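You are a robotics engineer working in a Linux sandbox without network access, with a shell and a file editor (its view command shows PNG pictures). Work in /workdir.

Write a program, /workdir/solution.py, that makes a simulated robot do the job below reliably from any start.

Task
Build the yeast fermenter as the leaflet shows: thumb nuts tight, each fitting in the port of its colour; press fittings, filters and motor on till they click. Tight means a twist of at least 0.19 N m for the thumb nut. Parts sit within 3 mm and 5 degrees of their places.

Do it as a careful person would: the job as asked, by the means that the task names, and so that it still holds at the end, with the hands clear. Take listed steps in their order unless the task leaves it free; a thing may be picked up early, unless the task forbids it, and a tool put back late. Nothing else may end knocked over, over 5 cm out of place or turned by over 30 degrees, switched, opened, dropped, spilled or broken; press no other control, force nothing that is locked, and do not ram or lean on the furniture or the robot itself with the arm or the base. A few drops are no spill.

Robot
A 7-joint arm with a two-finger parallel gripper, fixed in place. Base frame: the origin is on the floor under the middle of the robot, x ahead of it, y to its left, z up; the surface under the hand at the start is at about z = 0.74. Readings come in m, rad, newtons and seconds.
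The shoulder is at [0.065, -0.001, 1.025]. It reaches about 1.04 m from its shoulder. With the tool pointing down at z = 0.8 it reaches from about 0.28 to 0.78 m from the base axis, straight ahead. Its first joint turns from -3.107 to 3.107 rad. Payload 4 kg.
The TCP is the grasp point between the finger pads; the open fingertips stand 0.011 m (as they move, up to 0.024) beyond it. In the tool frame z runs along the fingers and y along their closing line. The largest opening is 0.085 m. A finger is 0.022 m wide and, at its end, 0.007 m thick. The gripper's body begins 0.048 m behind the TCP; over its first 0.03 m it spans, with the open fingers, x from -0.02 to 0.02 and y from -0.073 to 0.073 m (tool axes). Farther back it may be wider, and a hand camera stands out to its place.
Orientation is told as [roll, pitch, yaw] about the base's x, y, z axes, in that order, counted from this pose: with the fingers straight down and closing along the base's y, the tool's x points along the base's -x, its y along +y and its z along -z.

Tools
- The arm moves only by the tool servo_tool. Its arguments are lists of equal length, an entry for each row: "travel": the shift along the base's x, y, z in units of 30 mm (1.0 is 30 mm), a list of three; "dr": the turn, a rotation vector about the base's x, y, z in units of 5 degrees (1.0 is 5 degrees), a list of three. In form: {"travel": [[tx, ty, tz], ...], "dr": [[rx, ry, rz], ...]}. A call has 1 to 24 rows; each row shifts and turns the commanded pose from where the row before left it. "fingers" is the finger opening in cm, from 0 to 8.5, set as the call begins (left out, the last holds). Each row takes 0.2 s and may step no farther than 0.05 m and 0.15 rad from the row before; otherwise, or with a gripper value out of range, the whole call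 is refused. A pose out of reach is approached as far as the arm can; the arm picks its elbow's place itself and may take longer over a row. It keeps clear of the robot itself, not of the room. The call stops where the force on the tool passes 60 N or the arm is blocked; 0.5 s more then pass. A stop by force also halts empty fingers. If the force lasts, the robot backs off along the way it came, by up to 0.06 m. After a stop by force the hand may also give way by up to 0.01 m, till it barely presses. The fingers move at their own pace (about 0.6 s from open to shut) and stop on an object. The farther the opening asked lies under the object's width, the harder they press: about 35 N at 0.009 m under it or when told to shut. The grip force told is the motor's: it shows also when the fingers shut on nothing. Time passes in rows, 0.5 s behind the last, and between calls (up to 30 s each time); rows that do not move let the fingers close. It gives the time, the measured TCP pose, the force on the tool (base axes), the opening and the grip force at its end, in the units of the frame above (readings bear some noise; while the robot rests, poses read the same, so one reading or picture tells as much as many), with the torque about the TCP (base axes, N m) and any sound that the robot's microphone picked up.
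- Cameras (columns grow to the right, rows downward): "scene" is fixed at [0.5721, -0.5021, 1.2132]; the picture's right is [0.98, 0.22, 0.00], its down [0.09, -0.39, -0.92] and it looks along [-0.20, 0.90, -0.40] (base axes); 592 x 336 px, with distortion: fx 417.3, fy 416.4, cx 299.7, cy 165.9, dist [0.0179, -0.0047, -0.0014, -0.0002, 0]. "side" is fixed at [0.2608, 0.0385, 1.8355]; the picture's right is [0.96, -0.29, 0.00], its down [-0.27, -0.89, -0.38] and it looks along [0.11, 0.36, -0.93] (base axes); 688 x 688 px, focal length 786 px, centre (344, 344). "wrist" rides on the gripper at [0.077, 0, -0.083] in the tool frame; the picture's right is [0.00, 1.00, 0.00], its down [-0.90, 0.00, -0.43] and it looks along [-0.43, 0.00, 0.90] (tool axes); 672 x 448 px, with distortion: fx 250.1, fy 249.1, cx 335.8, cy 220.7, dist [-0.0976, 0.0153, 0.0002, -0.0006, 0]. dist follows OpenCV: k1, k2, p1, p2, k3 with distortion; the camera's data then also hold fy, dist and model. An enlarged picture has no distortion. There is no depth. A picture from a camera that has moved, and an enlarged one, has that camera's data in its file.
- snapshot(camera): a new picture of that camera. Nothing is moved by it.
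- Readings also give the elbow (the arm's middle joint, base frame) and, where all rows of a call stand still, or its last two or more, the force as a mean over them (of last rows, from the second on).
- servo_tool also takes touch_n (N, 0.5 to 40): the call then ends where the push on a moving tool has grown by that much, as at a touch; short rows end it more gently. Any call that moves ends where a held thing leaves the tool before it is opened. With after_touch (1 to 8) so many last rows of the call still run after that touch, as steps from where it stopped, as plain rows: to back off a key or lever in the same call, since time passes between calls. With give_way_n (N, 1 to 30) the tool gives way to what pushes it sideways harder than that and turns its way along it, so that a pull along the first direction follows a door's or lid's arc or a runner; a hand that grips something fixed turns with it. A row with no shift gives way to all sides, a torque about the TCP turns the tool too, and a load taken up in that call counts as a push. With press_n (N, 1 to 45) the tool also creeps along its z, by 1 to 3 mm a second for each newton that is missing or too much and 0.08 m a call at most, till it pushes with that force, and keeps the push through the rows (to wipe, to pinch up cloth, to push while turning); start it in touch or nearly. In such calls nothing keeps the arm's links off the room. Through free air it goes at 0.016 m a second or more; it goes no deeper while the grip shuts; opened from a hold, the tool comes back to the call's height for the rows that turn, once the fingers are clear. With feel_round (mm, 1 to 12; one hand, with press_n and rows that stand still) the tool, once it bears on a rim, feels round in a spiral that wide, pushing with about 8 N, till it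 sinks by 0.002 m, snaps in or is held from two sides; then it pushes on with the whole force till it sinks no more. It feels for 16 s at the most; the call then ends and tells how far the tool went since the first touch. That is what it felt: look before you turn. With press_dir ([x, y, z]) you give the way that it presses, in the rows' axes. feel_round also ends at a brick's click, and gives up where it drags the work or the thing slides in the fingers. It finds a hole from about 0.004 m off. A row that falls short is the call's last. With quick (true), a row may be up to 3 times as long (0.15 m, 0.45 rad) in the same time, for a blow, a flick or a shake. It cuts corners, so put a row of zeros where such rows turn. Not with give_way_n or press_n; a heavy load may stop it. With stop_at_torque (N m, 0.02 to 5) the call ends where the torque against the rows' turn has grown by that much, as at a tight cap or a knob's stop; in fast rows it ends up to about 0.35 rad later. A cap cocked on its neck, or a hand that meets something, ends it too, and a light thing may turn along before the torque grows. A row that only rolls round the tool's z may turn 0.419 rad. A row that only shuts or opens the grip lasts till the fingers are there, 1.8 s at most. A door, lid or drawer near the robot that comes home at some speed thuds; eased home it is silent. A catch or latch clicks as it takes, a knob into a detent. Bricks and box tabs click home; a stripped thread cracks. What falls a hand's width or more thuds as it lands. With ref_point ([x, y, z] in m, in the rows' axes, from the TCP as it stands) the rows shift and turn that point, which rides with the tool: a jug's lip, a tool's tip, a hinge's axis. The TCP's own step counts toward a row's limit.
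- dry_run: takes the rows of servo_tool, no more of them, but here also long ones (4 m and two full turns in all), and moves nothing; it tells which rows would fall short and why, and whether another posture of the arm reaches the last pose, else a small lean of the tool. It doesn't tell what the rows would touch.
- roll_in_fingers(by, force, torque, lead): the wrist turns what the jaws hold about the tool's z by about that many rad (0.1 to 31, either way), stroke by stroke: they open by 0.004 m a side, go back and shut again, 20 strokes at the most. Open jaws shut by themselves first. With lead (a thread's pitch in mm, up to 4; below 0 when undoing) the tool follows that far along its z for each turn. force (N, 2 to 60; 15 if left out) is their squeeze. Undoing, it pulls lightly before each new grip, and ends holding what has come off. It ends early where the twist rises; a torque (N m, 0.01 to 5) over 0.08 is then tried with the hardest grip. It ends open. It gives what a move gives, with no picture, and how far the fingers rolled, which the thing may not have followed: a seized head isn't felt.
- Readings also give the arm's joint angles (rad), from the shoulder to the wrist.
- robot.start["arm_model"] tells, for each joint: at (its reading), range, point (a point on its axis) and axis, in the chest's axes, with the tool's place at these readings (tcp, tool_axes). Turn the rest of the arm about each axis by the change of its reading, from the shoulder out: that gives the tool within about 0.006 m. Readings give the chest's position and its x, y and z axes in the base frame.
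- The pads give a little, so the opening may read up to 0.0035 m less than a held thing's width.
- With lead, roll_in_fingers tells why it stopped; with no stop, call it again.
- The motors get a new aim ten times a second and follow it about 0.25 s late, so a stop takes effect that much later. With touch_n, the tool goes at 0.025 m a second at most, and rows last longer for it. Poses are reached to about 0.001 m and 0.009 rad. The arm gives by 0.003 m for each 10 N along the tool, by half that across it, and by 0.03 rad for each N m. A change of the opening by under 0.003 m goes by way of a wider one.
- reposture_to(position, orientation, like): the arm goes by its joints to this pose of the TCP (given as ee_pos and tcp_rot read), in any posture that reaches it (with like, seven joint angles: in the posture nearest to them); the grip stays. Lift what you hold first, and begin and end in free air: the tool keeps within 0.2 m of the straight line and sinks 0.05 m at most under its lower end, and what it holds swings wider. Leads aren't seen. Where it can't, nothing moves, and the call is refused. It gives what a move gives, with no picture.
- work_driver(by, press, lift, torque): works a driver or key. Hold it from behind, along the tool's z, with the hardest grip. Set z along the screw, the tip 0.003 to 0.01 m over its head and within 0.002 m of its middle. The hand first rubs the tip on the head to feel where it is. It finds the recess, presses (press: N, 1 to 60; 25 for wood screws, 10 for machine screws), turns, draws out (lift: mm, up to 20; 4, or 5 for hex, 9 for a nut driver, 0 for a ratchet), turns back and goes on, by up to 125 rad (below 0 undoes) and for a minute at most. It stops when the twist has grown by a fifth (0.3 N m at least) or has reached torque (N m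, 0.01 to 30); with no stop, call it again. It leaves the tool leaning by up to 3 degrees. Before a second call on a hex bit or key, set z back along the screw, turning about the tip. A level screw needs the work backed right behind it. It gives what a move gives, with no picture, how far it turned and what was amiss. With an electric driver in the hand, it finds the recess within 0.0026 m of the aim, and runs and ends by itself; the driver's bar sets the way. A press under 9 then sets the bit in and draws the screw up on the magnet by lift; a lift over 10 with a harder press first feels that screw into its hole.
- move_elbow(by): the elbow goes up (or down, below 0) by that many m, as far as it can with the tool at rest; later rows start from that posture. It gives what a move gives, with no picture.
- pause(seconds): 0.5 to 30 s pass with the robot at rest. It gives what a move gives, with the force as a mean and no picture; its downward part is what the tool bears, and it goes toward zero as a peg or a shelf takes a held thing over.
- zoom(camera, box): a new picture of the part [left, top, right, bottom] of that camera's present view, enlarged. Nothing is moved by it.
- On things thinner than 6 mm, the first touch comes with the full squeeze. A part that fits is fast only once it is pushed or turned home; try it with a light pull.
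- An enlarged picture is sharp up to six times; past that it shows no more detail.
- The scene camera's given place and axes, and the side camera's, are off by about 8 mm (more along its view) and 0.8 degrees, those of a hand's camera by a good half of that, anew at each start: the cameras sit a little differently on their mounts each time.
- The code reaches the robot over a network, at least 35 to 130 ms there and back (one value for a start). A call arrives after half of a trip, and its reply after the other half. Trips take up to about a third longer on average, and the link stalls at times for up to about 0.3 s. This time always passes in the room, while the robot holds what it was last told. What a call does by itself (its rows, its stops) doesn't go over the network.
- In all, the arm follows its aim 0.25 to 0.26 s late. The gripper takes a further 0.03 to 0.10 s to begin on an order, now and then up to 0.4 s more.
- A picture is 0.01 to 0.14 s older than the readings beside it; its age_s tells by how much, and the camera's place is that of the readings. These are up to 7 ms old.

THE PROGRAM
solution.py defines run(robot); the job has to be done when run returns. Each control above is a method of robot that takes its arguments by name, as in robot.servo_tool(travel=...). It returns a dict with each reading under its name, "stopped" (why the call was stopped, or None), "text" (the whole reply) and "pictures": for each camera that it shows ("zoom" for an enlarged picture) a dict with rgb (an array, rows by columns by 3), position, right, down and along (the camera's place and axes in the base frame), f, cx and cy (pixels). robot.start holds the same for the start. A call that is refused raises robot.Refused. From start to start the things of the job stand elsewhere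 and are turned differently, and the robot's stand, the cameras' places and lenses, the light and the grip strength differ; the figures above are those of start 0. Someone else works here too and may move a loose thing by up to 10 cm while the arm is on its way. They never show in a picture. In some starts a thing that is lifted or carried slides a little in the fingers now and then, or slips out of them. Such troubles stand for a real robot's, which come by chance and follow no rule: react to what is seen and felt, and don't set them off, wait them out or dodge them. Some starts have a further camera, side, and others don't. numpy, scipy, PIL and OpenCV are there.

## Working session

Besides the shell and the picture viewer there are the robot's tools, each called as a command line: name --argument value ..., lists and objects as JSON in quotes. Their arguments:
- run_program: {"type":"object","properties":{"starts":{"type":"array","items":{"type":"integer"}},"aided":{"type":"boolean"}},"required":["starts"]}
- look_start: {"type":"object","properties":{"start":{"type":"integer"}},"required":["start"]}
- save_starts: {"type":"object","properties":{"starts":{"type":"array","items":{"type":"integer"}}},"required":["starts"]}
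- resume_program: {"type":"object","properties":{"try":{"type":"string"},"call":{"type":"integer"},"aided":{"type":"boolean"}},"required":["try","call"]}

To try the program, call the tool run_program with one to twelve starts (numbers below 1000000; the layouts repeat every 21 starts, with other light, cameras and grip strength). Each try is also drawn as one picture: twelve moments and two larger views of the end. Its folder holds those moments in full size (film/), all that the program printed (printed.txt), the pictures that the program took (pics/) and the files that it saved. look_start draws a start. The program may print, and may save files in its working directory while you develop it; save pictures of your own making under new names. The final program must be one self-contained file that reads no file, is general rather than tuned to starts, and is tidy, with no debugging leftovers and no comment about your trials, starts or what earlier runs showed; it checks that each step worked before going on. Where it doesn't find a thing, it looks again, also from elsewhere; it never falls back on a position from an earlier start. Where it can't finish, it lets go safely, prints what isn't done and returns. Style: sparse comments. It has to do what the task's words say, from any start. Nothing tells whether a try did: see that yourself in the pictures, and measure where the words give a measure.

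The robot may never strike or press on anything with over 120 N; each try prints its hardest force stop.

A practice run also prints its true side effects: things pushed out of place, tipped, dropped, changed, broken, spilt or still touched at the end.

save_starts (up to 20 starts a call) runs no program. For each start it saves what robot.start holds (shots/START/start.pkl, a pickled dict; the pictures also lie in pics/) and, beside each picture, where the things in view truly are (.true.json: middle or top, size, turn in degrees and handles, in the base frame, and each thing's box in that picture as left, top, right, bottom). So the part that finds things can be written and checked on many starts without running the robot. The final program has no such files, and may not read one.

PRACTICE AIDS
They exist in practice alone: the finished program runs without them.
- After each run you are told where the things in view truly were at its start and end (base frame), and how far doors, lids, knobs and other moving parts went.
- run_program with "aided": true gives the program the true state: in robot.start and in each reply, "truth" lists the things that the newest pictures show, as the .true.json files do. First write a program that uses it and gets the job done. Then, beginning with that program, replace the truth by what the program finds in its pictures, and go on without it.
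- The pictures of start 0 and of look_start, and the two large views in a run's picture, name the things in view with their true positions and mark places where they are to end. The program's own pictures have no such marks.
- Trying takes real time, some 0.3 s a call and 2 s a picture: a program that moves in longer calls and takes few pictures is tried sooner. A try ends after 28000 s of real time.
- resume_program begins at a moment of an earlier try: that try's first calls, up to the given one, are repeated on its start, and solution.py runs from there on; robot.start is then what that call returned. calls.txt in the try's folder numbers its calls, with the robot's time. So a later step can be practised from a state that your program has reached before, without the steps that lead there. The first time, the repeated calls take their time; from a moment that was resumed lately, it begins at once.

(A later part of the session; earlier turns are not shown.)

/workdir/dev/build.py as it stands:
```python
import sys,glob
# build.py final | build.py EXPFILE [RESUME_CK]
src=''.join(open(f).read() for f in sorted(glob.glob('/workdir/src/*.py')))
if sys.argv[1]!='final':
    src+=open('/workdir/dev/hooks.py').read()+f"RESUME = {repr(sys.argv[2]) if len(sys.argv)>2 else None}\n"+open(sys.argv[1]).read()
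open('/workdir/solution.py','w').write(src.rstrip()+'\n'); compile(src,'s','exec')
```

```bash
cd /workdir && python3 dev/build.py final && python3 -m py_compile solution.py && wc solution.py && diff <(cat dev/final_A.py) solution.py
```

```text
 1873 11590 96118 solution.py
1700,1702c1700,1713
<     def stack(self, part, guide, height, gate, stop):
<         """Sets the part over the guide's middle; the fingers can follow it down to `stop` over its seat."""
<         seat = Pose([*self.parts[guide].pose.p[:2], BENCH + height], self.base.pose.R)
---
>     def centre_on(self, seat):
>         """Lifts a part that has play in its seat a little, and sets it down anew, till it lies in the middle."""
>         for _ in range(4):
>             if gap(self.carried.p, seat.p) < 0.8:
>                 return
>             self.arm.settle_at(self.hand_for(seat.raised(2)), 0.5)
>             self.arm.descend(6, 5)
>             self.check_hold()
> 
>     def stack(self, part, height, gate, stop):
>         """Sets the part over the base's middle; the fingers can follow it down to `stop` over its seat."""
>         seat = self.base.pose.raised(height)
>         if toward_glass := {CAGE: 1.0, GASKET: 0.5}.get(part.model):
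>             seat = seat.shifted(toward_glass * (self.glass.pose.p - seat.p) * [1, 1, 0])
1704a1716,1717
>         if part.model in (GLASS, GASKET):
>             self.centre_on(seat)
1831,1834c1844,1846
<         for name, *where in (("shaft", "base", 29.5, 28, 0), ("lower impeller", "base", 63.5, 101, 38),
<                              ("spacer", "base", 77.5, 87, 23), ("upper impeller", "base", 105.5, 59, 0),
<                              ("glass", "base", 22.3, 8, 0), ("cage", "glass", 30, 112, 28),
<                              ("gasket", "glass", 133.3, 9, 0), ("head plate", "base", 145, 19.5, 0)):
---
>         for name, *where in (("shaft", 29.5, 28, 0), ("lower impeller", 63.5, 101, 38), ("spacer", 77.5, 87, 23),
>                              ("upper impeller", 105.5, 59, 0), ("glass", 22.3, 8, 0), ("cage", 30, 112, 28),
>                              ("gasket", 133.3, 9, 0), ("head plate", 145, 19.5, 0)):
1845c1857,1858
<                                           ("blue filter", "sparger", SPARGER.height - 10, 10), ("motor", "head plate", 15.2, 14)):
---
>                                           ("blue filter", "sparger", SPARGER.height - 10, 10),
>                                           ("motor", "head plate", 15.2, 14)):
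```

```bash
cd /workdir && cp solution.py dev/final_B.py && rm -rf dev/src_backup10 && cp -r src dev/src_backup10 && df -h /workdir | tail -1
```

```text
/dev/vda        252G  4.7G   77G   6% /
```

run_program --starts '[148,149,150,151,152,153,154,155,156,157,158,159]'

```text
start 148: the program ran to its end; ended at 1379 s after 460 calls; force stops 0; side effects: none; picture: runs/030_start148/film.png
truly, at the start (base frame, m): stirrer shaft middle [0.462, -0.113, 0.811], turned -69.0 degrees; impeller middle [0.358, -0.106, 0.755], turned -88.0 degrees; impeller middle [0.36, -0.186, 0.755], turned -88.0 degrees; spacer sleeve middle [0.362, -0.246, 0.762], turned -88.0 degrees; glass cylinder middle [0.585, 0.28, 0.8], turned -90.0 degrees; baffle cage middle [0.608, 0.469, 0.79], turned -13.0 degrees; rim gasket middle [0.353, 0.457, 0.746], turned 58.0 degrees; head plate middle [0.373, 0.261, 0.754], turned -86.0 degrees; thumb nut middle [0.306, 0.022, 0.748], turned 24.0 degrees; thumb nut middle [0.348, -0.028, 0.748], turned 156.0 degrees; thumb nut middle [0.361, 0.112, 0.748], turned -157.0 degrees; acidity probe middle [0.658, -0.188, 0.829], turned -112.0 degrees; oxygen probe middle [0.639, -0.234, 0.829], turned -112.0 degrees; temperature probe middle [0.621, -0.28, 0.829], turned -112.0 degrees; sparger tube middle [0.602, -0.327, 0.829], turned -112.0 degrees; condenser middle [0.481, -0.165, 0.792], turned -69.0 degrees
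truly, at the end (base frame, m): stirrer shaft middle [0.5, 0.06, 0.837], turned -40.0 degrees; impeller middle [0.5, 0.06, 0.853], turned -91.0 degrees; impeller middle [0.5, 0.06, 0.811], turned -30.0 degrees; spacer sleeve middle [0.5, 0.059, 0.832], turned -27.0 degrees; glass cylinder middle [0.501, 0.061, 0.822], turned -127.0 degrees; baffle cage middle [0.502, 0.061, 0.82], turned 180.0 degrees; rim gasket middle [0.5, 0.06, 0.879], turned -22.0 degrees; head plate middle [0.512, 0.06, 0.899], turned -90.0 degrees; thumb nut middle [0.468, -0.01, 0.901], turned 50.0 degrees; thumb nut middle [0.577, 0.06, 0.901], turned 100.0 degrees; thumb nut middle [0.468, 0.13, 0.901], turned 98.0 degrees; acidity probe middle [0.466, 0.08, 0.87], turned -96.0 degrees; oxygen probe middle [0.535, 0.041, 0.87], turned -157.0 degrees; temperature probe middle [0.535, 0.081, 0.87], turned -66.0 degrees; sparger tube middle [0.5, 0.1, 0.87], turned -20.0 degrees; condenser middle [0.5, 0.02, 0.923], turned -55.0 degrees
The fermenter is built.

start 149: the program ran to its end; ended at 1365 s after 455 calls; force stops 0; side effects: none; picture: runs/030_start149/film.png
truly, at the start (base frame, m): stirrer shaft middle [0.542, 0.279, 0.811], turned -37.0 degrees; impeller middle [0.466, 0.202, 0.755], turned -45.0 degrees; impeller middle [0.523, 0.146, 0.755], turned -45.0 degrees; spacer sleeve middle [0.565, 0.103, 0.762], turned -45.0 degrees; glass cylinder middle [0.345, 0.643, 0.8], turned 135.0 degrees; baffle cage middle [0.223, 0.732, 0.79], turned -56.0 degrees; rim gasket middle [0.069, 0.622, 0.746], turned -46.0 degrees; head plate middle [0.223, 0.485, 0.754], turned -39.0 degrees; thumb nut middle [0.378, 0.154, 0.748], turned 79.0 degrees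; thumb nut middle [0.373, 0.543, 0.748], turned 50.0 degrees; thumb nut middle [0.381, 0.236, 0.748], turned -78.0 degrees; acidity probe middle [0.624, 0.366, 0.829], turned -44.0 degrees; oxygen probe middle [0.66, 0.331, 0.829], turned -44.0 degrees; temperature probe middle [0.696, 0.296, 0.829], turned -44.0 degrees; sparger tube middle [0.732, 0.261, 0.829], turned -44.0 degrees; condenser middle [0.586, 0.246, 0.792], turned -37.0 degrees
truly, at the end (base frame, m): stirrer shaft middle [0.453, 0.396, 0.837], turned -22.0 degrees; impeller middle [0.452, 0.396, 0.811], turned -45.0 degrees; impeller middle [0.453, 0.396, 0.853], turned -45.0 degrees; spacer sleeve middle [0.453, 0.396, 0.832], turned 28.0 degrees; glass cylinder middle [0.453, 0.397, 0.822], turned 89.0 degrees; baffle cage middle [0.452, 0.398, 0.82], turned 137.0 degrees; rim gasket middle [0.452, 0.398, 0.879], turned -106.0 degrees; head plate middle [0.461, 0.404, 0.899], turned -45.0 degrees; thumb nut middle [0.479, 0.324, 0.901], turned 80.0 degrees; thumb nut middle [0.38, 0.422, 0.901], turned 32.0 degrees; thumb nut middle [0.507, 0.45, 0.901], turned -135.0 degrees; acidity probe middle [0.414, 0.385, 0.87], turned -44.0 degrees; oxygen probe middle [0.492, 0.406, 0.87], turned -89.0 degrees; temperature probe middle [0.463, 0.434, 0.87], turned -32.0 degrees; sparger tube middle [0.425, 0.424, 0.87], turned -74.0 degrees; condenser middle [0.481, 0.367, 0.923], turned -22.0 degrees
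The fermenter is built.

start 150: the program ran to its end; ended at 1596 s after 553 calls; force stops 0; side effects: none; picture: runs/030_start150/film.png
truly, at the start (base frame, m): stirrer shaft middle [0.461, 0.245, 0.811], turned -46.0 degrees; impeller middle [0.35, 0.211, 0.755], turned -56.0 degrees; impeller middle [0.395, 0.145, 0.755], turned -56.0 degrees; spacer sleeve middle [0.429, 0.095, 0.762], turned -56.0 degrees; glass cylinder middle [0.239, 0.625, 0.8], turned -123.0 degrees; baffle cage middle [0.07, 0.691, 0.79], turned -122.0 degrees; rim gasket middle [-0.093, 0.596, 0.746], turned 88.0 degrees; head plate middle [0.122, 0.504, 0.754], turned -45.0 degrees; thumb nut middle [0.293, 0.285, 0.748], turned 146.0 degrees; thumb nut middle [0.189, 0.375, 0.748], turned -175.0 degrees; thumb nut middle [0.111, 0.355, 0.748], turned -134.0 degrees; acidity probe middle [0.562, 0.347, 0.829], turned -45.0 degrees; oxygen probe middle [0.598, 0.312, 0.829], turned -45.0 degrees; temperature probe middle [0.633, 0.277, 0.829], turned -45.0 degrees; sparger tube middle [0.669, 0.242, 0.829], turned -45.0 degrees; condenser middle [0.5, 0.206, 0.792], turned -46.0 degrees
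truly, at the end (base frame, m): stirrer shaft middle [0.346, 0.431, 0.837], turned -16.0 degrees; impeller middle [0.346, 0.432, 0.853], turned 166.0 degrees; impeller middle [0.346, 0.432, 0.811], turned -160.0 degrees; spacer sleeve middle [0.346, 0.431, 0.832], turned -111.0 degrees; glass cylinder middle [0.347, 0.432, 0.822], turned -7.0 degrees; baffle cage middle [0.347, 0.433, 0.82], turned 134.0 degrees; rim gasket middle [0.347, 0.433, 0.879], turned 12.0 degrees; head plate middle [0.355, 0.44, 0.899], turned -45.0 degrees; thumb nut middle [0.274, 0.458, 0.901], turned -152.0 degrees; thumb nut middle [0.401, 0.486, 0.901], turned 50.0 degrees; thumb nut middle [0.373, 0.359, 0.901], turned -172.0 degrees; acidity probe middle [0.308, 0.422, 0.87], turned -45.0 degrees; oxygen probe middle [0.385, 0.442, 0.87], turned -90.0 degrees; temperature probe middle [0.357, 0.471, 0.87], turned 0.0 degrees; sparger tube middle [0.318, 0.46, 0.87], turned 105.0 degrees; condenser middle [0.375, 0.404, 0.923], turned -30.0 degrees
Trying the glass again: the glass is not in the fingers as it should be.
Trying the glass again: the glass has left the fingers.
Trying the blue filter again: the arm stopped on its way: stopped in row 10: the held thing left the tool; the commanded pose is now the measured one.
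Trying the blue filter again: the blue filter cannot be set in its place with this grip.
Trying the blue filter again: the fingers do not get round the blue filter.
The fermenter is built.

start 151: the program ran to its end; ended at 1466 s after 488 calls; force stops 0; side effects: none; picture: runs/030_start151/film.png
truly, at the start (base frame, m): stirrer shaft middle [0.548, 0.219, 0.811], turned -45.0 degrees; impeller middle [0.46, 0.085, 0.755], turned -43.0 degrees; impeller middle [0.518, 0.031, 0.755], turned -43.0 degrees; spacer sleeve middle [0.562, -0.01, 0.762], turned -43.0 degrees; glass cylinder middle [0.332, 0.566, 0.8], turned -21.0 degrees; baffle cage middle [0.197, 0.666, 0.79], turned -123.0 degrees; rim gasket middle [0.059, 0.502, 0.746], turned 140.0 degrees; head plate middle [0.222, 0.381, 0.754], turned -46.0 degrees; thumb nut middle [0.358, 0.224, 0.748], turned 51.0 degrees; thumb nut middle [0.416, 0.164, 0.748], turned 44.0 degrees; thumb nut middle [0.363, 0.143, 0.748], turned -121.0 degrees; acidity probe middle [0.685, 0.21, 0.829], turned -47.0 degrees; oxygen probe middle [0.719, 0.174, 0.829], turned -47.0 degrees; temperature probe middle [0.753, 0.137, 0.829], turned -47.0 degrees; sparger tube middle [0.788, 0.101, 0.829], turned -47.0 degrees; condenser middle [0.587, 0.18, 0.792], turned -45.0 degrees
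truly, at the end (base frame, m): stirrer shaft middle [0.453, 0.325, 0.837], turned -31.0 degrees; impeller middle [0.453, 0.325, 0.811], turned 14.0 degrees; impeller middle [0.453, 0.325, 0.853], turned 15.0 degrees; spacer sleeve middle [0.453, 0.325, 0.832], turned 4.0 degrees; glass cylinder middle [0.453, 0.325, 0.822], turned -34.0 degrees; baffle cage middle [0.452, 0.327, 0.82], turned 136.0 degrees; rim gasket middle [0.454, 0.325, 0.879], turned 111.0 degrees; head plate middle [0.461, 0.333, 0.899], turned -45.0 degrees; thumb nut middle [0.38, 0.352, 0.901], turned -24.0 degrees; thumb nut middle [0.507, 0.38, 0.901], turned -7.0 degrees; thumb nut middle [0.479, 0.253, 0.901], turned -130.0 degrees; acidity probe middle [0.414, 0.315, 0.87], turned -17.0 degrees; oxygen probe middle [0.492, 0.335, 0.87], turned -77.0 degrees; temperature probe middle [0.463, 0.364, 0.87], turned -17.0 degrees; sparger tube middle [0.425, 0.354, 0.87], turned -32.0 degrees; condenser middle [0.481, 0.297, 0.923], turned -16.0 degrees
Trying the plug again: the plug does not come along.
Trying the plug again: the plug does not come along.
The fermenter is built.

start 152: the program ran to its end; ended at 1634 s after 538 calls; force stops 0; side effects: none; picture: runs/030_start152/film.png
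truly, at the start (base frame, m): stirrer shaft middle [0.479, -0.315, 0.811], turned -93.0 degrees; impeller middle [0.376, -0.275, 0.755], turned -89.0 degrees; impeller middle [0.378, -0.355, 0.755], turned -89.0 degrees; spacer sleeve middle [0.379, -0.415, 0.762], turned -89.0 degrees; glass cylinder middle [0.573, 0.094, 0.8], turned 77.0 degrees; baffle cage middle [0.579, 0.269, 0.79], turned 66.0 degrees; rim gasket middle [0.395, 0.332, 0.746], turned -32.0 degrees; head plate middle [0.368, 0.131, 0.754], turned -98.0 degrees; thumb nut middle [0.303, -0.04, 0.748], turned -101.0 degrees; thumb nut middle [0.285, -0.355, 0.748], turned -56.0 degrees; thumb nut middle [0.331, -0.144, 0.748], turned -2.0 degrees; acidity probe middle [0.58, -0.289, 0.829], turned -85.0 degrees; oxygen probe middle [0.584, -0.339, 0.829], turned -85.0 degrees; temperature probe middle [0.588, -0.389, 0.829], turned -85.0 degrees; sparger tube middle [0.593, -0.439, 0.829], turned -85.0 degrees; condenser middle [0.476, -0.37, 0.792], turned -93.0 degrees
truly, at the end (base frame, m): stirrer shaft middle [0.5, -0.09, 0.837], turned -76.0 degrees; impeller middle [0.5, -0.09, 0.853], turned -30.0 degrees; impeller middle [0.5, -0.09, 0.811], turned -31.0 degrees; spacer sleeve middle [0.5, -0.09, 0.832], turned -50.0 degrees; glass cylinder middle [0.501, -0.089, 0.822], turned 63.0 degrees; baffle cage middle [0.501, -0.09, 0.82], turned 91.0 degrees; rim gasket middle [0.501, -0.089, 0.879], turned -92.0 degrees; head plate middle [0.511, -0.09, 0.899], turned -90.0 degrees; thumb nut middle [0.468, -0.16, 0.901], turned -135.0 degrees; thumb nut middle [0.468, -0.02, 0.901], turned -36.0 degrees; thumb nut middle [0.577, -0.09, 0.901], turned -70.0 degrees; acidity probe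 middle [0.465, -0.07, 0.87], turned -70.0 degrees; oxygen probe middle [0.534, -0.11, 0.87], turned -100.0 degrees; temperature probe middle [0.534, -0.07, 0.87], turned -40.0 degrees; sparger tube middle [0.5, -0.05, 0.87], turned -55.0 degrees; condenser middle [0.5, -0.13, 0.923], turned -48.0 degrees
The fermenter is built.

start 153: the program ran to its end; ended at 1324 s after 423 calls; force stops 0; side effects: none; picture: runs/030_start153/film.png
truly, at the start (base frame, m): stirrer shaft middle [0.43, 0.286, 0.811], turned -47.0 degrees; impeller middle [0.305, 0.266, 0.755], turned -54.0 degrees; impeller middle [0.351, 0.201, 0.755], turned -54.0 degrees; spacer sleeve middle [0.386, 0.152, 0.762], turned -54.0 degrees; glass cylinder middle [0.222, 0.641, 0.8], turned 55.0 degrees; baffle cage middle [0.14, 0.766, 0.79], turned 43.0 degrees; rim gasket middle [-0.016, 0.609, 0.746], turned 135.0 degrees; head plate middle [0.119, 0.503, 0.754], turned -39.0 degrees; thumb nut middle [0.092, 0.359, 0.748], turned -86.0 degrees; thumb nut middle [0.231, 0.318, 0.748], turned 151.0 degrees; thumb nut middle [0.193, 0.368, 0.748], turned 83.0 degrees; acidity probe middle [0.632, 0.392, 0.829], turned -76.0 degrees; oxygen probe middle [0.644, 0.343, 0.829], turned -76.0 degrees; temperature probe middle [0.656, 0.295, 0.829], turned -76.0 degrees; sparger tube middle [0.669, 0.246, 0.829], turned -76.0 degrees; condenser middle [0.467, 0.245, 0.792], turned -47.0 degrees
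truly, at the end (base frame, m): stirrer shaft middle [0.347, 0.431, 0.837], turned -32.0 degrees; impeller middle [0.347, 0.432, 0.811], turned -45.0 degrees; impeller middle [0.347, 0.432, 0.853], turned -45.0 degrees; spacer sleeve middle [0.347, 0.432, 0.832], turned 27.0 degrees; glass cylinder middle [0.347, 0.432, 0.822], turned 25.0 degrees; baffle cage middle [0.347, 0.433, 0.82], turned -45.0 degrees; rim gasket middle [0.348, 0.432, 0.879], turned 105.0 degrees; head plate middle [0.355, 0.44, 0.899], turned -45.0 degrees; thumb nut middle [0.274, 0.458, 0.901], turned -148.0 degrees; thumb nut middle [0.401, 0.486, 0.901], turned 7.0 degrees; thumb nut middle [0.373, 0.359, 0.901], turned 18.0 degrees; acidity probe middle [0.308, 0.422, 0.87], turned -75.0 degrees; oxygen probe middle [0.385, 0.443, 0.87], turned -117.0 degrees; temperature probe middle [0.357, 0.471, 0.87], turned -61.0 degrees; sparger tube middle [0.318, 0.46, 0.87], turned 15.0 degrees; condenser middle [0.375, 0.404, 0.923], turned -32.0 degrees
The fermenter is built.

start 154: the program ran to its end; ended at 1331 s after 417 calls; force stops 0; side effects: none; picture: runs/030_start154/film.png
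truly, at the start (base frame, m): stirrer shaft middle [0.154, -0.52, 0.811], turned -127.0 degrees; impeller middle [0.092, -0.407, 0.755], turned -127.0 degrees; impeller middle [0.044, -0.471, 0.755], turned -127.0 degrees; spacer sleeve middle [0.007, -0.519, 0.762], turned -127.0 degrees; glass cylinder middle [0.523, -0.293, 0.8], turned -128.0 degrees; baffle cage middle [0.675, -0.131, 0.79], turned -11.0 degrees; rim gasket middle [0.518, 0.021, 0.746], turned 105.0 degrees; head plate middle [0.375, -0.132, 0.754], turned -144.0 degrees; thumb nut middle [0.397, -0.5, 0.748], turned 169.0 degrees; thumb nut middle [0.255, -0.272, 0.748], turned 107.0 degrees; thumb nut middle [-0.115, -0.508, 0.748], turned -177.0 degrees; acidity probe middle [0.258, -0.57, 0.829], turned -101.0 degrees; oxygen probe middle [0.249, -0.619, 0.829], turned -101.0 degrees; temperature probe middle [0.239, -0.668, 0.829], turned -101.0 degrees; sparger tube middle [0.229, -0.717, 0.829], turned -101.0 degrees; condenser middle [0.121, -0.563, 0.792], turned -127.0 degrees
truly, at the end (base frame, m): stirrer shaft middle [0.325, -0.382, 0.837], turned -112.0 degrees; impeller middle [0.325, -0.382, 0.853], turned -75.0 degrees; impeller middle [0.325, -0.382, 0.811], turned -75.0 degrees; spacer sleeve middle [0.325, -0.382, 0.832], turned -88.0 degrees; glass cylinder middle [0.325, -0.382, 0.822], turned -145.0 degrees; baffle cage middle [0.326, -0.382, 0.82], turned 44.0 degrees; rim gasket middle [0.326, -0.382, 0.879], turned 75.0 degrees; head plate middle [0.334, -0.389, 0.899], turned -135.0 degrees; thumb nut middle [0.38, -0.436, 0.901], turned 69.0 degrees; thumb nut middle [0.352, -0.309, 0.901], turned 168.0 degrees; thumb nut middle [0.253, -0.408, 0.901],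 turned -118.0 degrees; acidity probe middle [0.315, -0.342, 0.87], turned -86.0 degrees; oxygen probe middle [0.336, -0.42, 0.87], turned -131.0 degrees; temperature probe middle [0.364, -0.391, 0.87], turned -73.0 degrees; sparger tube middle [0.354, -0.353, 0.87], turned -71.0 degrees; condenser middle [0.297, -0.409, 0.923], turned -82.0 degrees
The fermenter is built.

start 155: the program ran to its end; ended at 1310 s after 410 calls; force stops 0; side effects: none; picture: runs/030_start155/film.png
truly, at the start (base frame, m): stirrer shaft middle [0.491, -0.141, 0.811], turned -79.0 degrees; impeller middle [0.394, -0.11, 0.755], turned -90.0 degrees; impeller middle [0.394, -0.19, 0.755], turned -90.0 degrees; spacer sleeve middle [0.393, -0.25, 0.762], turned -90.0 degrees; glass cylinder middle [0.605, 0.254, 0.8], turned -97.0 degrees; baffle cage middle [0.546, 0.442, 0.79], turned 16.0 degrees; rim gasket middle [0.342, 0.49, 0.746], turned -83.0 degrees; head plate middle [0.378, 0.298, 0.754], turned -85.0 degrees; thumb nut middle [0.323, -0.002, 0.748], turned 92.0 degrees; thumb nut middle [0.327, 0.055, 0.748], turned 8.0 degrees; thumb nut middle [0.633, -0.003, 0.748], turned -120.0 degrees; acidity probe middle [0.674, -0.092, 0.829], turned -103.0 degrees; oxygen probe middle [0.662, -0.14, 0.829], turned -103.0 degrees; temperature probe middle [0.651, -0.189, 0.829], turned -103.0 degrees; sparger tube middle [0.639, -0.238, 0.829], turned -103.0 degrees; condenser middle [0.502, -0.195, 0.792], turned -79.0 degrees
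truly, at the end (base frame, m): stirrer shaft middle [0.5, 0.06, 0.837], turned -48.0 degrees; impeller middle [0.501, 0.06, 0.853], turned -90.0 degrees; impeller middle [0.5, 0.06, 0.811], turned -90.0 degrees; spacer sleeve middle [0.501, 0.06, 0.832], turned -12.0 degrees; glass cylinder middle [0.501, 0.06, 0.822], turned -127.0 degrees; baffle cage middle [0.501, 0.061, 0.82], turned -89.0 degrees; rim gasket middle [0.501, 0.06, 0.879], turned -145.0 degrees; head plate middle [0.512, 0.06, 0.899], turned -90.0 degrees; thumb nut middle [0.577, 0.06, 0.901], turned 55.0 degrees; thumb nut middle [0.468, 0.13, 0.901], turned -56.0 degrees; thumb nut middle [0.468, -0.01, 0.901], turned 132.0 degrees; acidity probe middle [0.466, 0.08, 0.87], turned -89.0 degrees; oxygen probe middle [0.535, 0.04, 0.87], turned -148.0 degrees; temperature probe middle [0.535, 0.08, 0.87], turned -43.0 degrees; sparger tube middle [0.501, 0.1, 0.87], turned 31.0 degrees; condenser middle [0.501, 0.02, 0.923], turned -49.0 degrees
The fermenter is built.

start 156: the program ran to its end; ended at 1380 s after 442 calls; force stops 0; side effects: none; picture: runs/030_start156/film.png
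truly, at the start (base frame, m): stirrer shaft middle [0.457, -0.134, 0.811], turned -97.0 degrees; impeller middle [0.365, -0.115, 0.755], turned -90.0 degrees; impeller middle [0.365, -0.195, 0.755], turned -90.0 degrees; spacer sleeve middle [0.365, -0.255, 0.762], turned -90.0 degrees; glass cylinder middle [0.603, 0.269, 0.8], turned 55.0 degrees; baffle cage middle [0.511, 0.471, 0.79], turned 64.0 degrees; rim gasket middle [0.345, 0.438, 0.746], turned -91.0 degrees; head plate middle [0.403, 0.255, 0.754], turned -92.0 degrees; thumb nut middle [0.274, 0.19, 0.748], turned -44.0 degrees; thumb nut middle [0.365, 0.05, 0.748], turned -53.0 degrees; thumb nut middle [0.373, -0.013, 0.748], turned -105.0 degrees; acidity probe middle [0.581, -0.096, 0.829], turned -62.0 degrees; oxygen probe middle [0.605, -0.14, 0.829], turned -62.0 degrees; temperature probe middle [0.629, -0.184, 0.829], turned -62.0 degrees; sparger tube middle [0.653, -0.228, 0.829], turned -62.0 degrees; condenser middle [0.45, -0.188, 0.792], turned -97.0 degrees
truly, at the end (base frame, m): stirrer shaft middle [0.5, 0.06, 0.837], turned -68.0 degrees; impeller middle [0.5, 0.06, 0.853], turned -90.0 degrees; impeller middle [0.5, 0.06, 0.811], turned -31.0 degrees; spacer sleeve middle [0.5, 0.06, 0.832], turned -7.0 degrees; glass cylinder middle [0.501, 0.061, 0.822], turned 23.0 degrees; baffle cage middle [0.501, 0.061, 0.82], turned 88.0 degrees; rim gasket middle [0.501, 0.061, 0.879], turned -165.0 degrees; head plate middle [0.512, 0.06, 0.899], turned -90.0 degrees; thumb nut middle [0.467, -0.01, 0.901], turned -102.0 degrees; thumb nut middle [0.468, 0.13, 0.901], turned -178.0 degrees; thumb nut middle [0.577, 0.06, 0.901], turned -106.0 degrees; acidity probe middle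 [0.466, 0.08, 0.87], turned -47.0 degrees; oxygen probe middle [0.535, 0.04, 0.87], turned -107.0 degrees; temperature probe middle [0.535, 0.08, 0.87], turned -32.0 degrees; sparger tube middle [0.501, 0.1, 0.87], turned 73.0 degrees; condenser middle [0.5, 0.02, 0.923], turned -67.0 degrees
The fermenter is built.

start 157: the program ran to its end; ended at 1381 s after 438 calls; force stops 0; side effects: none; picture: runs/030_start157/film.png
truly, at the start (base frame, m): stirrer shaft middle [0.501, 0.28, 0.811], turned -28.0 degrees; impeller middle [0.377, 0.212, 0.755], turned -45.0 degrees; impeller middle [0.433, 0.156, 0.755], turned -45.0 degrees; spacer sleeve middle [0.476, 0.113, 0.762], turned -45.0 degrees; glass cylinder middle [0.279, 0.656, 0.8], turned -42.0 degrees; baffle cage middle [0.124, 0.766, 0.79], turned -105.0 degrees; rim gasket middle [-0.014, 0.625, 0.746], turned -30.0 degrees; head plate middle [0.143, 0.526, 0.754], turned -49.0 degrees; thumb nut middle [0.6, 0.472, 0.748], turned -82.0 degrees; thumb nut middle [0.4, 0.627, 0.748], turned -126.0 degrees; thumb nut middle [0.211, 0.357, 0.748], turned 87.0 degrees; acidity probe middle [0.642, 0.382, 0.829], turned -39.0 degrees; oxygen probe middle [0.681, 0.351, 0.829], turned -39.0 degrees; temperature probe middle [0.72, 0.32, 0.829], turned -39.0 degrees; sparger tube middle [0.759, 0.289, 0.829], turned -39.0 degrees; condenser middle [0.549, 0.254, 0.792], turned -28.0 degrees
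truly, at the end (base frame, m): stirrer shaft middle [0.382, 0.467, 0.837], turned 2.0 degrees; impeller middle [0.382, 0.467, 0.853], turned -45.0 degrees; impeller middle [0.382, 0.466, 0.811], turned -48.0 degrees; spacer sleeve middle [0.382, 0.466, 0.832], turned 44.0 degrees; glass cylinder middle [0.382, 0.467, 0.822], turned -57.0 degrees; baffle cage middle [0.382, 0.469, 0.82], turned 134.0 degrees; rim gasket middle [0.381, 0.468, 0.879], turned -61.0 degrees; head plate middle [0.389, 0.475, 0.899], turned -45.0 degrees; thumb nut middle [0.31, 0.493, 0.901], turned -95.0 degrees; thumb nut middle [0.408, 0.395, 0.901], turned -177.0 degrees; thumb nut middle [0.436, 0.521, 0.901], turned -7.0 degrees; acidity probe middle [0.343, 0.456, 0.87], turned -39.0 degrees; oxygen probe middle [0.42, 0.477, 0.87], turned -90.0 degrees; temperature probe middle [0.391, 0.506, 0.87], turned -8.0 degrees; sparger tube middle [0.353, 0.495, 0.87], turned -9.0 degrees; condenser middle [0.41, 0.439, 0.923], turned -13.0 degrees
The fermenter is built.

start 158: the program ran to its end; ended at 1398 s after 484 calls; force stops 0; side effects: none; picture: runs/030_start158/film.png
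truly, at the start (base frame, m): stirrer shaft middle [0.602, 0.245, 0.811], turned -40.0 degrees; impeller middle [0.509, 0.182, 0.755], turned -49.0 degrees; impeller middle [0.562, 0.122, 0.755], turned -49.0 degrees; spacer sleeve middle [0.602, 0.077, 0.762], turned -49.0 degrees; glass cylinder middle [0.367, 0.582, 0.8], turned 46.0 degrees; baffle cage middle [0.223, 0.675, 0.79], turned 42.0 degrees; rim gasket middle [0.061, 0.561, 0.746], turned 111.0 degrees; head plate middle [0.224, 0.45, 0.754], turned -45.0 degrees; thumb nut middle [0.4, 0.248, 0.748], turned -107.0 degrees; thumb nut middle [0.328, 0.272, 0.748], turned -93.0 degrees; thumb nut middle [0.293, 0.329, 0.748], turned 76.0 degrees; acidity probe middle [0.692, 0.315, 0.829], turned -28.0 degrees; oxygen probe middle [0.737, 0.291, 0.829], turned -28.0 degrees; temperature probe middle [0.781, 0.268, 0.829], turned -28.0 degrees; sparger tube middle [0.825, 0.245, 0.829], turned -28.0 degrees; condenser middle [0.645, 0.21, 0.792], turned -40.0 degrees
truly, at the end (base frame, m): stirrer shaft middle [0.453, 0.396, 0.837], turned -27.0 degrees; impeller middle [0.453, 0.396, 0.853], turned -46.0 degrees; impeller middle [0.453, 0.395, 0.811], turned -46.0 degrees; spacer sleeve middle [0.453, 0.396, 0.832], turned 32.0 degrees; glass cylinder middle [0.453, 0.396, 0.822], turned 31.0 degrees; baffle cage middle [0.454, 0.397, 0.82], turned -45.0 degrees; rim gasket middle [0.453, 0.398, 0.879], turned 50.0 degrees; head plate middle [0.461, 0.404, 0.899], turned -45.0 degrees; thumb nut middle [0.507, 0.45, 0.901], turned -167.0 degrees; thumb nut middle [0.479, 0.324, 0.901], turned -119.0 degrees; thumb nut middle [0.38, 0.422, 0.901], turned 49.0 degrees; acidity probe middle [0.414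, 0.386, 0.87], turned -27.0 degrees; oxygen probe middle [0.492, 0.406, 0.87], turned -58.0 degrees; temperature probe middle [0.464, 0.434, 0.87], turned 2.0 degrees; sparger tube middle [0.425, 0.424, 0.87], turned 2.0 degrees; condenser middle [0.481, 0.367, 0.923], turned -11.0 degrees
The fermenter is built.

start 159: the program ran to its end; ended at 1317 s after 421 calls; force stops 0; side effects: none; picture: runs/030_start159/film.png
truly, at the start (base frame, m): stirrer shaft middle [0.466, -0.041, 0.811], turned -85.0 degrees; impeller middle [0.383, -0.08, 0.755], turned -100.0 degrees; impeller middle [0.369, -0.159, 0.755], turned -100.0 degrees; spacer sleeve middle [0.359, -0.218, 0.762], turned -100.0 degrees; glass cylinder middle [0.564, 0.32, 0.8], turned 15.0 degrees; baffle cage middle [0.611, 0.5, 0.79], turned 124.0 degrees; rim gasket middle [0.397, 0.508, 0.746], turned -158.0 degrees; head plate middle [0.351, 0.316, 0.754], turned -99.0 degrees; thumb nut middle [0.314, 0.164, 0.748], turned -165.0 degrees; thumb nut middle [0.308, 0.049, 0.748], turned -107.0 degrees; thumb nut middle [0.31, 0.116, 0.748], turned -93.0 degrees; acidity probe middle [0.566, -0.072, 0.829], turned -93.0 degrees; oxygen probe middle [0.564, -0.122, 0.829], turned -93.0 degrees; temperature probe middle [0.562, -0.172, 0.829], turned -93.0 degrees; sparger tube middle [0.56, -0.222, 0.829], turned -93.0 degrees; condenser middle [0.471, -0.096, 0.792], turned -85.0 degrees
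truly, at the end (base frame, m): stirrer shaft middle [0.5, 0.11, 0.837], turned -68.0 degrees; impeller middle [0.5, 0.11, 0.811], turned -89.0 degrees; impeller middle [0.5, 0.11, 0.853], turned -90.0 degrees; spacer sleeve middle [0.5, 0.11, 0.832], turned -14.0 degrees; glass cylinder middle [0.5, 0.11, 0.822], turned -13.0 degrees; baffle cage middle [0.501, 0.11, 0.82], turned -179.0 degrees; rim gasket middle [0.501, 0.11, 0.879], turned 129.0 degrees; head plate middle [0.512, 0.11, 0.899], turned -90.0 degrees; thumb nut middle [0.468, 0.18, 0.901], turned 157.0 degrees; thumb nut middle [0.467, 0.04, 0.901], turned -101.0 degrees; thumb nut middle [0.577, 0.11, 0.901], turned 119.0 degrees; acidity probe middle [0.466, 0.13, 0.87], turned -77.0 degrees; oxygen probe middle [0.535, 0.09, 0.87], turned -138.0 degrees; temperature probe middle [0.535, 0.13, 0.87], turned -48.0 degrees; sparger tube middle [0.5, 0.15, 0.87], turned -3.0 degrees; condenser middle [0.5, 0.07, 0.923], turned -70.0 degrees
The fermenter is built.
```

```bash
cd /workdir && cat dev/ends.py && python3 dev/ends.py 030 && ls runs/030_start150 runs/030_start150/film
```

```text
import cv2,glob,sys,numpy as np
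ims=[]
for d in sorted(glob.glob(f'runs/{sys.argv[1]}_start*')):
    f=sorted(glob.glob(d+'/pics/*.png'),key=lambda s:int(s.split('/')[-1].split('_')[0]))[-1]
    im=cv2.resize(cv2.imread(f),(480,320)); im=(255*(im/255.)**0.7).astype(np.uint8)
    cv2.putText(im,d.split('start')[1],(5,20),0,0.7,(0,255,255),2); ims.append(im)
while len(ims)%3: ims.append(0*ims[0])
cv2.imwrite('dev/o.png',np.vstack([np.hstack(ims[i:i+3]) for i in range(0,len(ims),3)]))
runs/030_start150:
calls.txt
film
film.png
pics
printed.txt
solution.py

runs/030_start150/film:
00_0s.png
01_41s.png
02_99s.png
03_127s.png
04_181s.png
05_257s.png
06_400s.png
07_605s.png
08_998s.png
09_1187s.png
10_1395s.png
11_1596s.png
```

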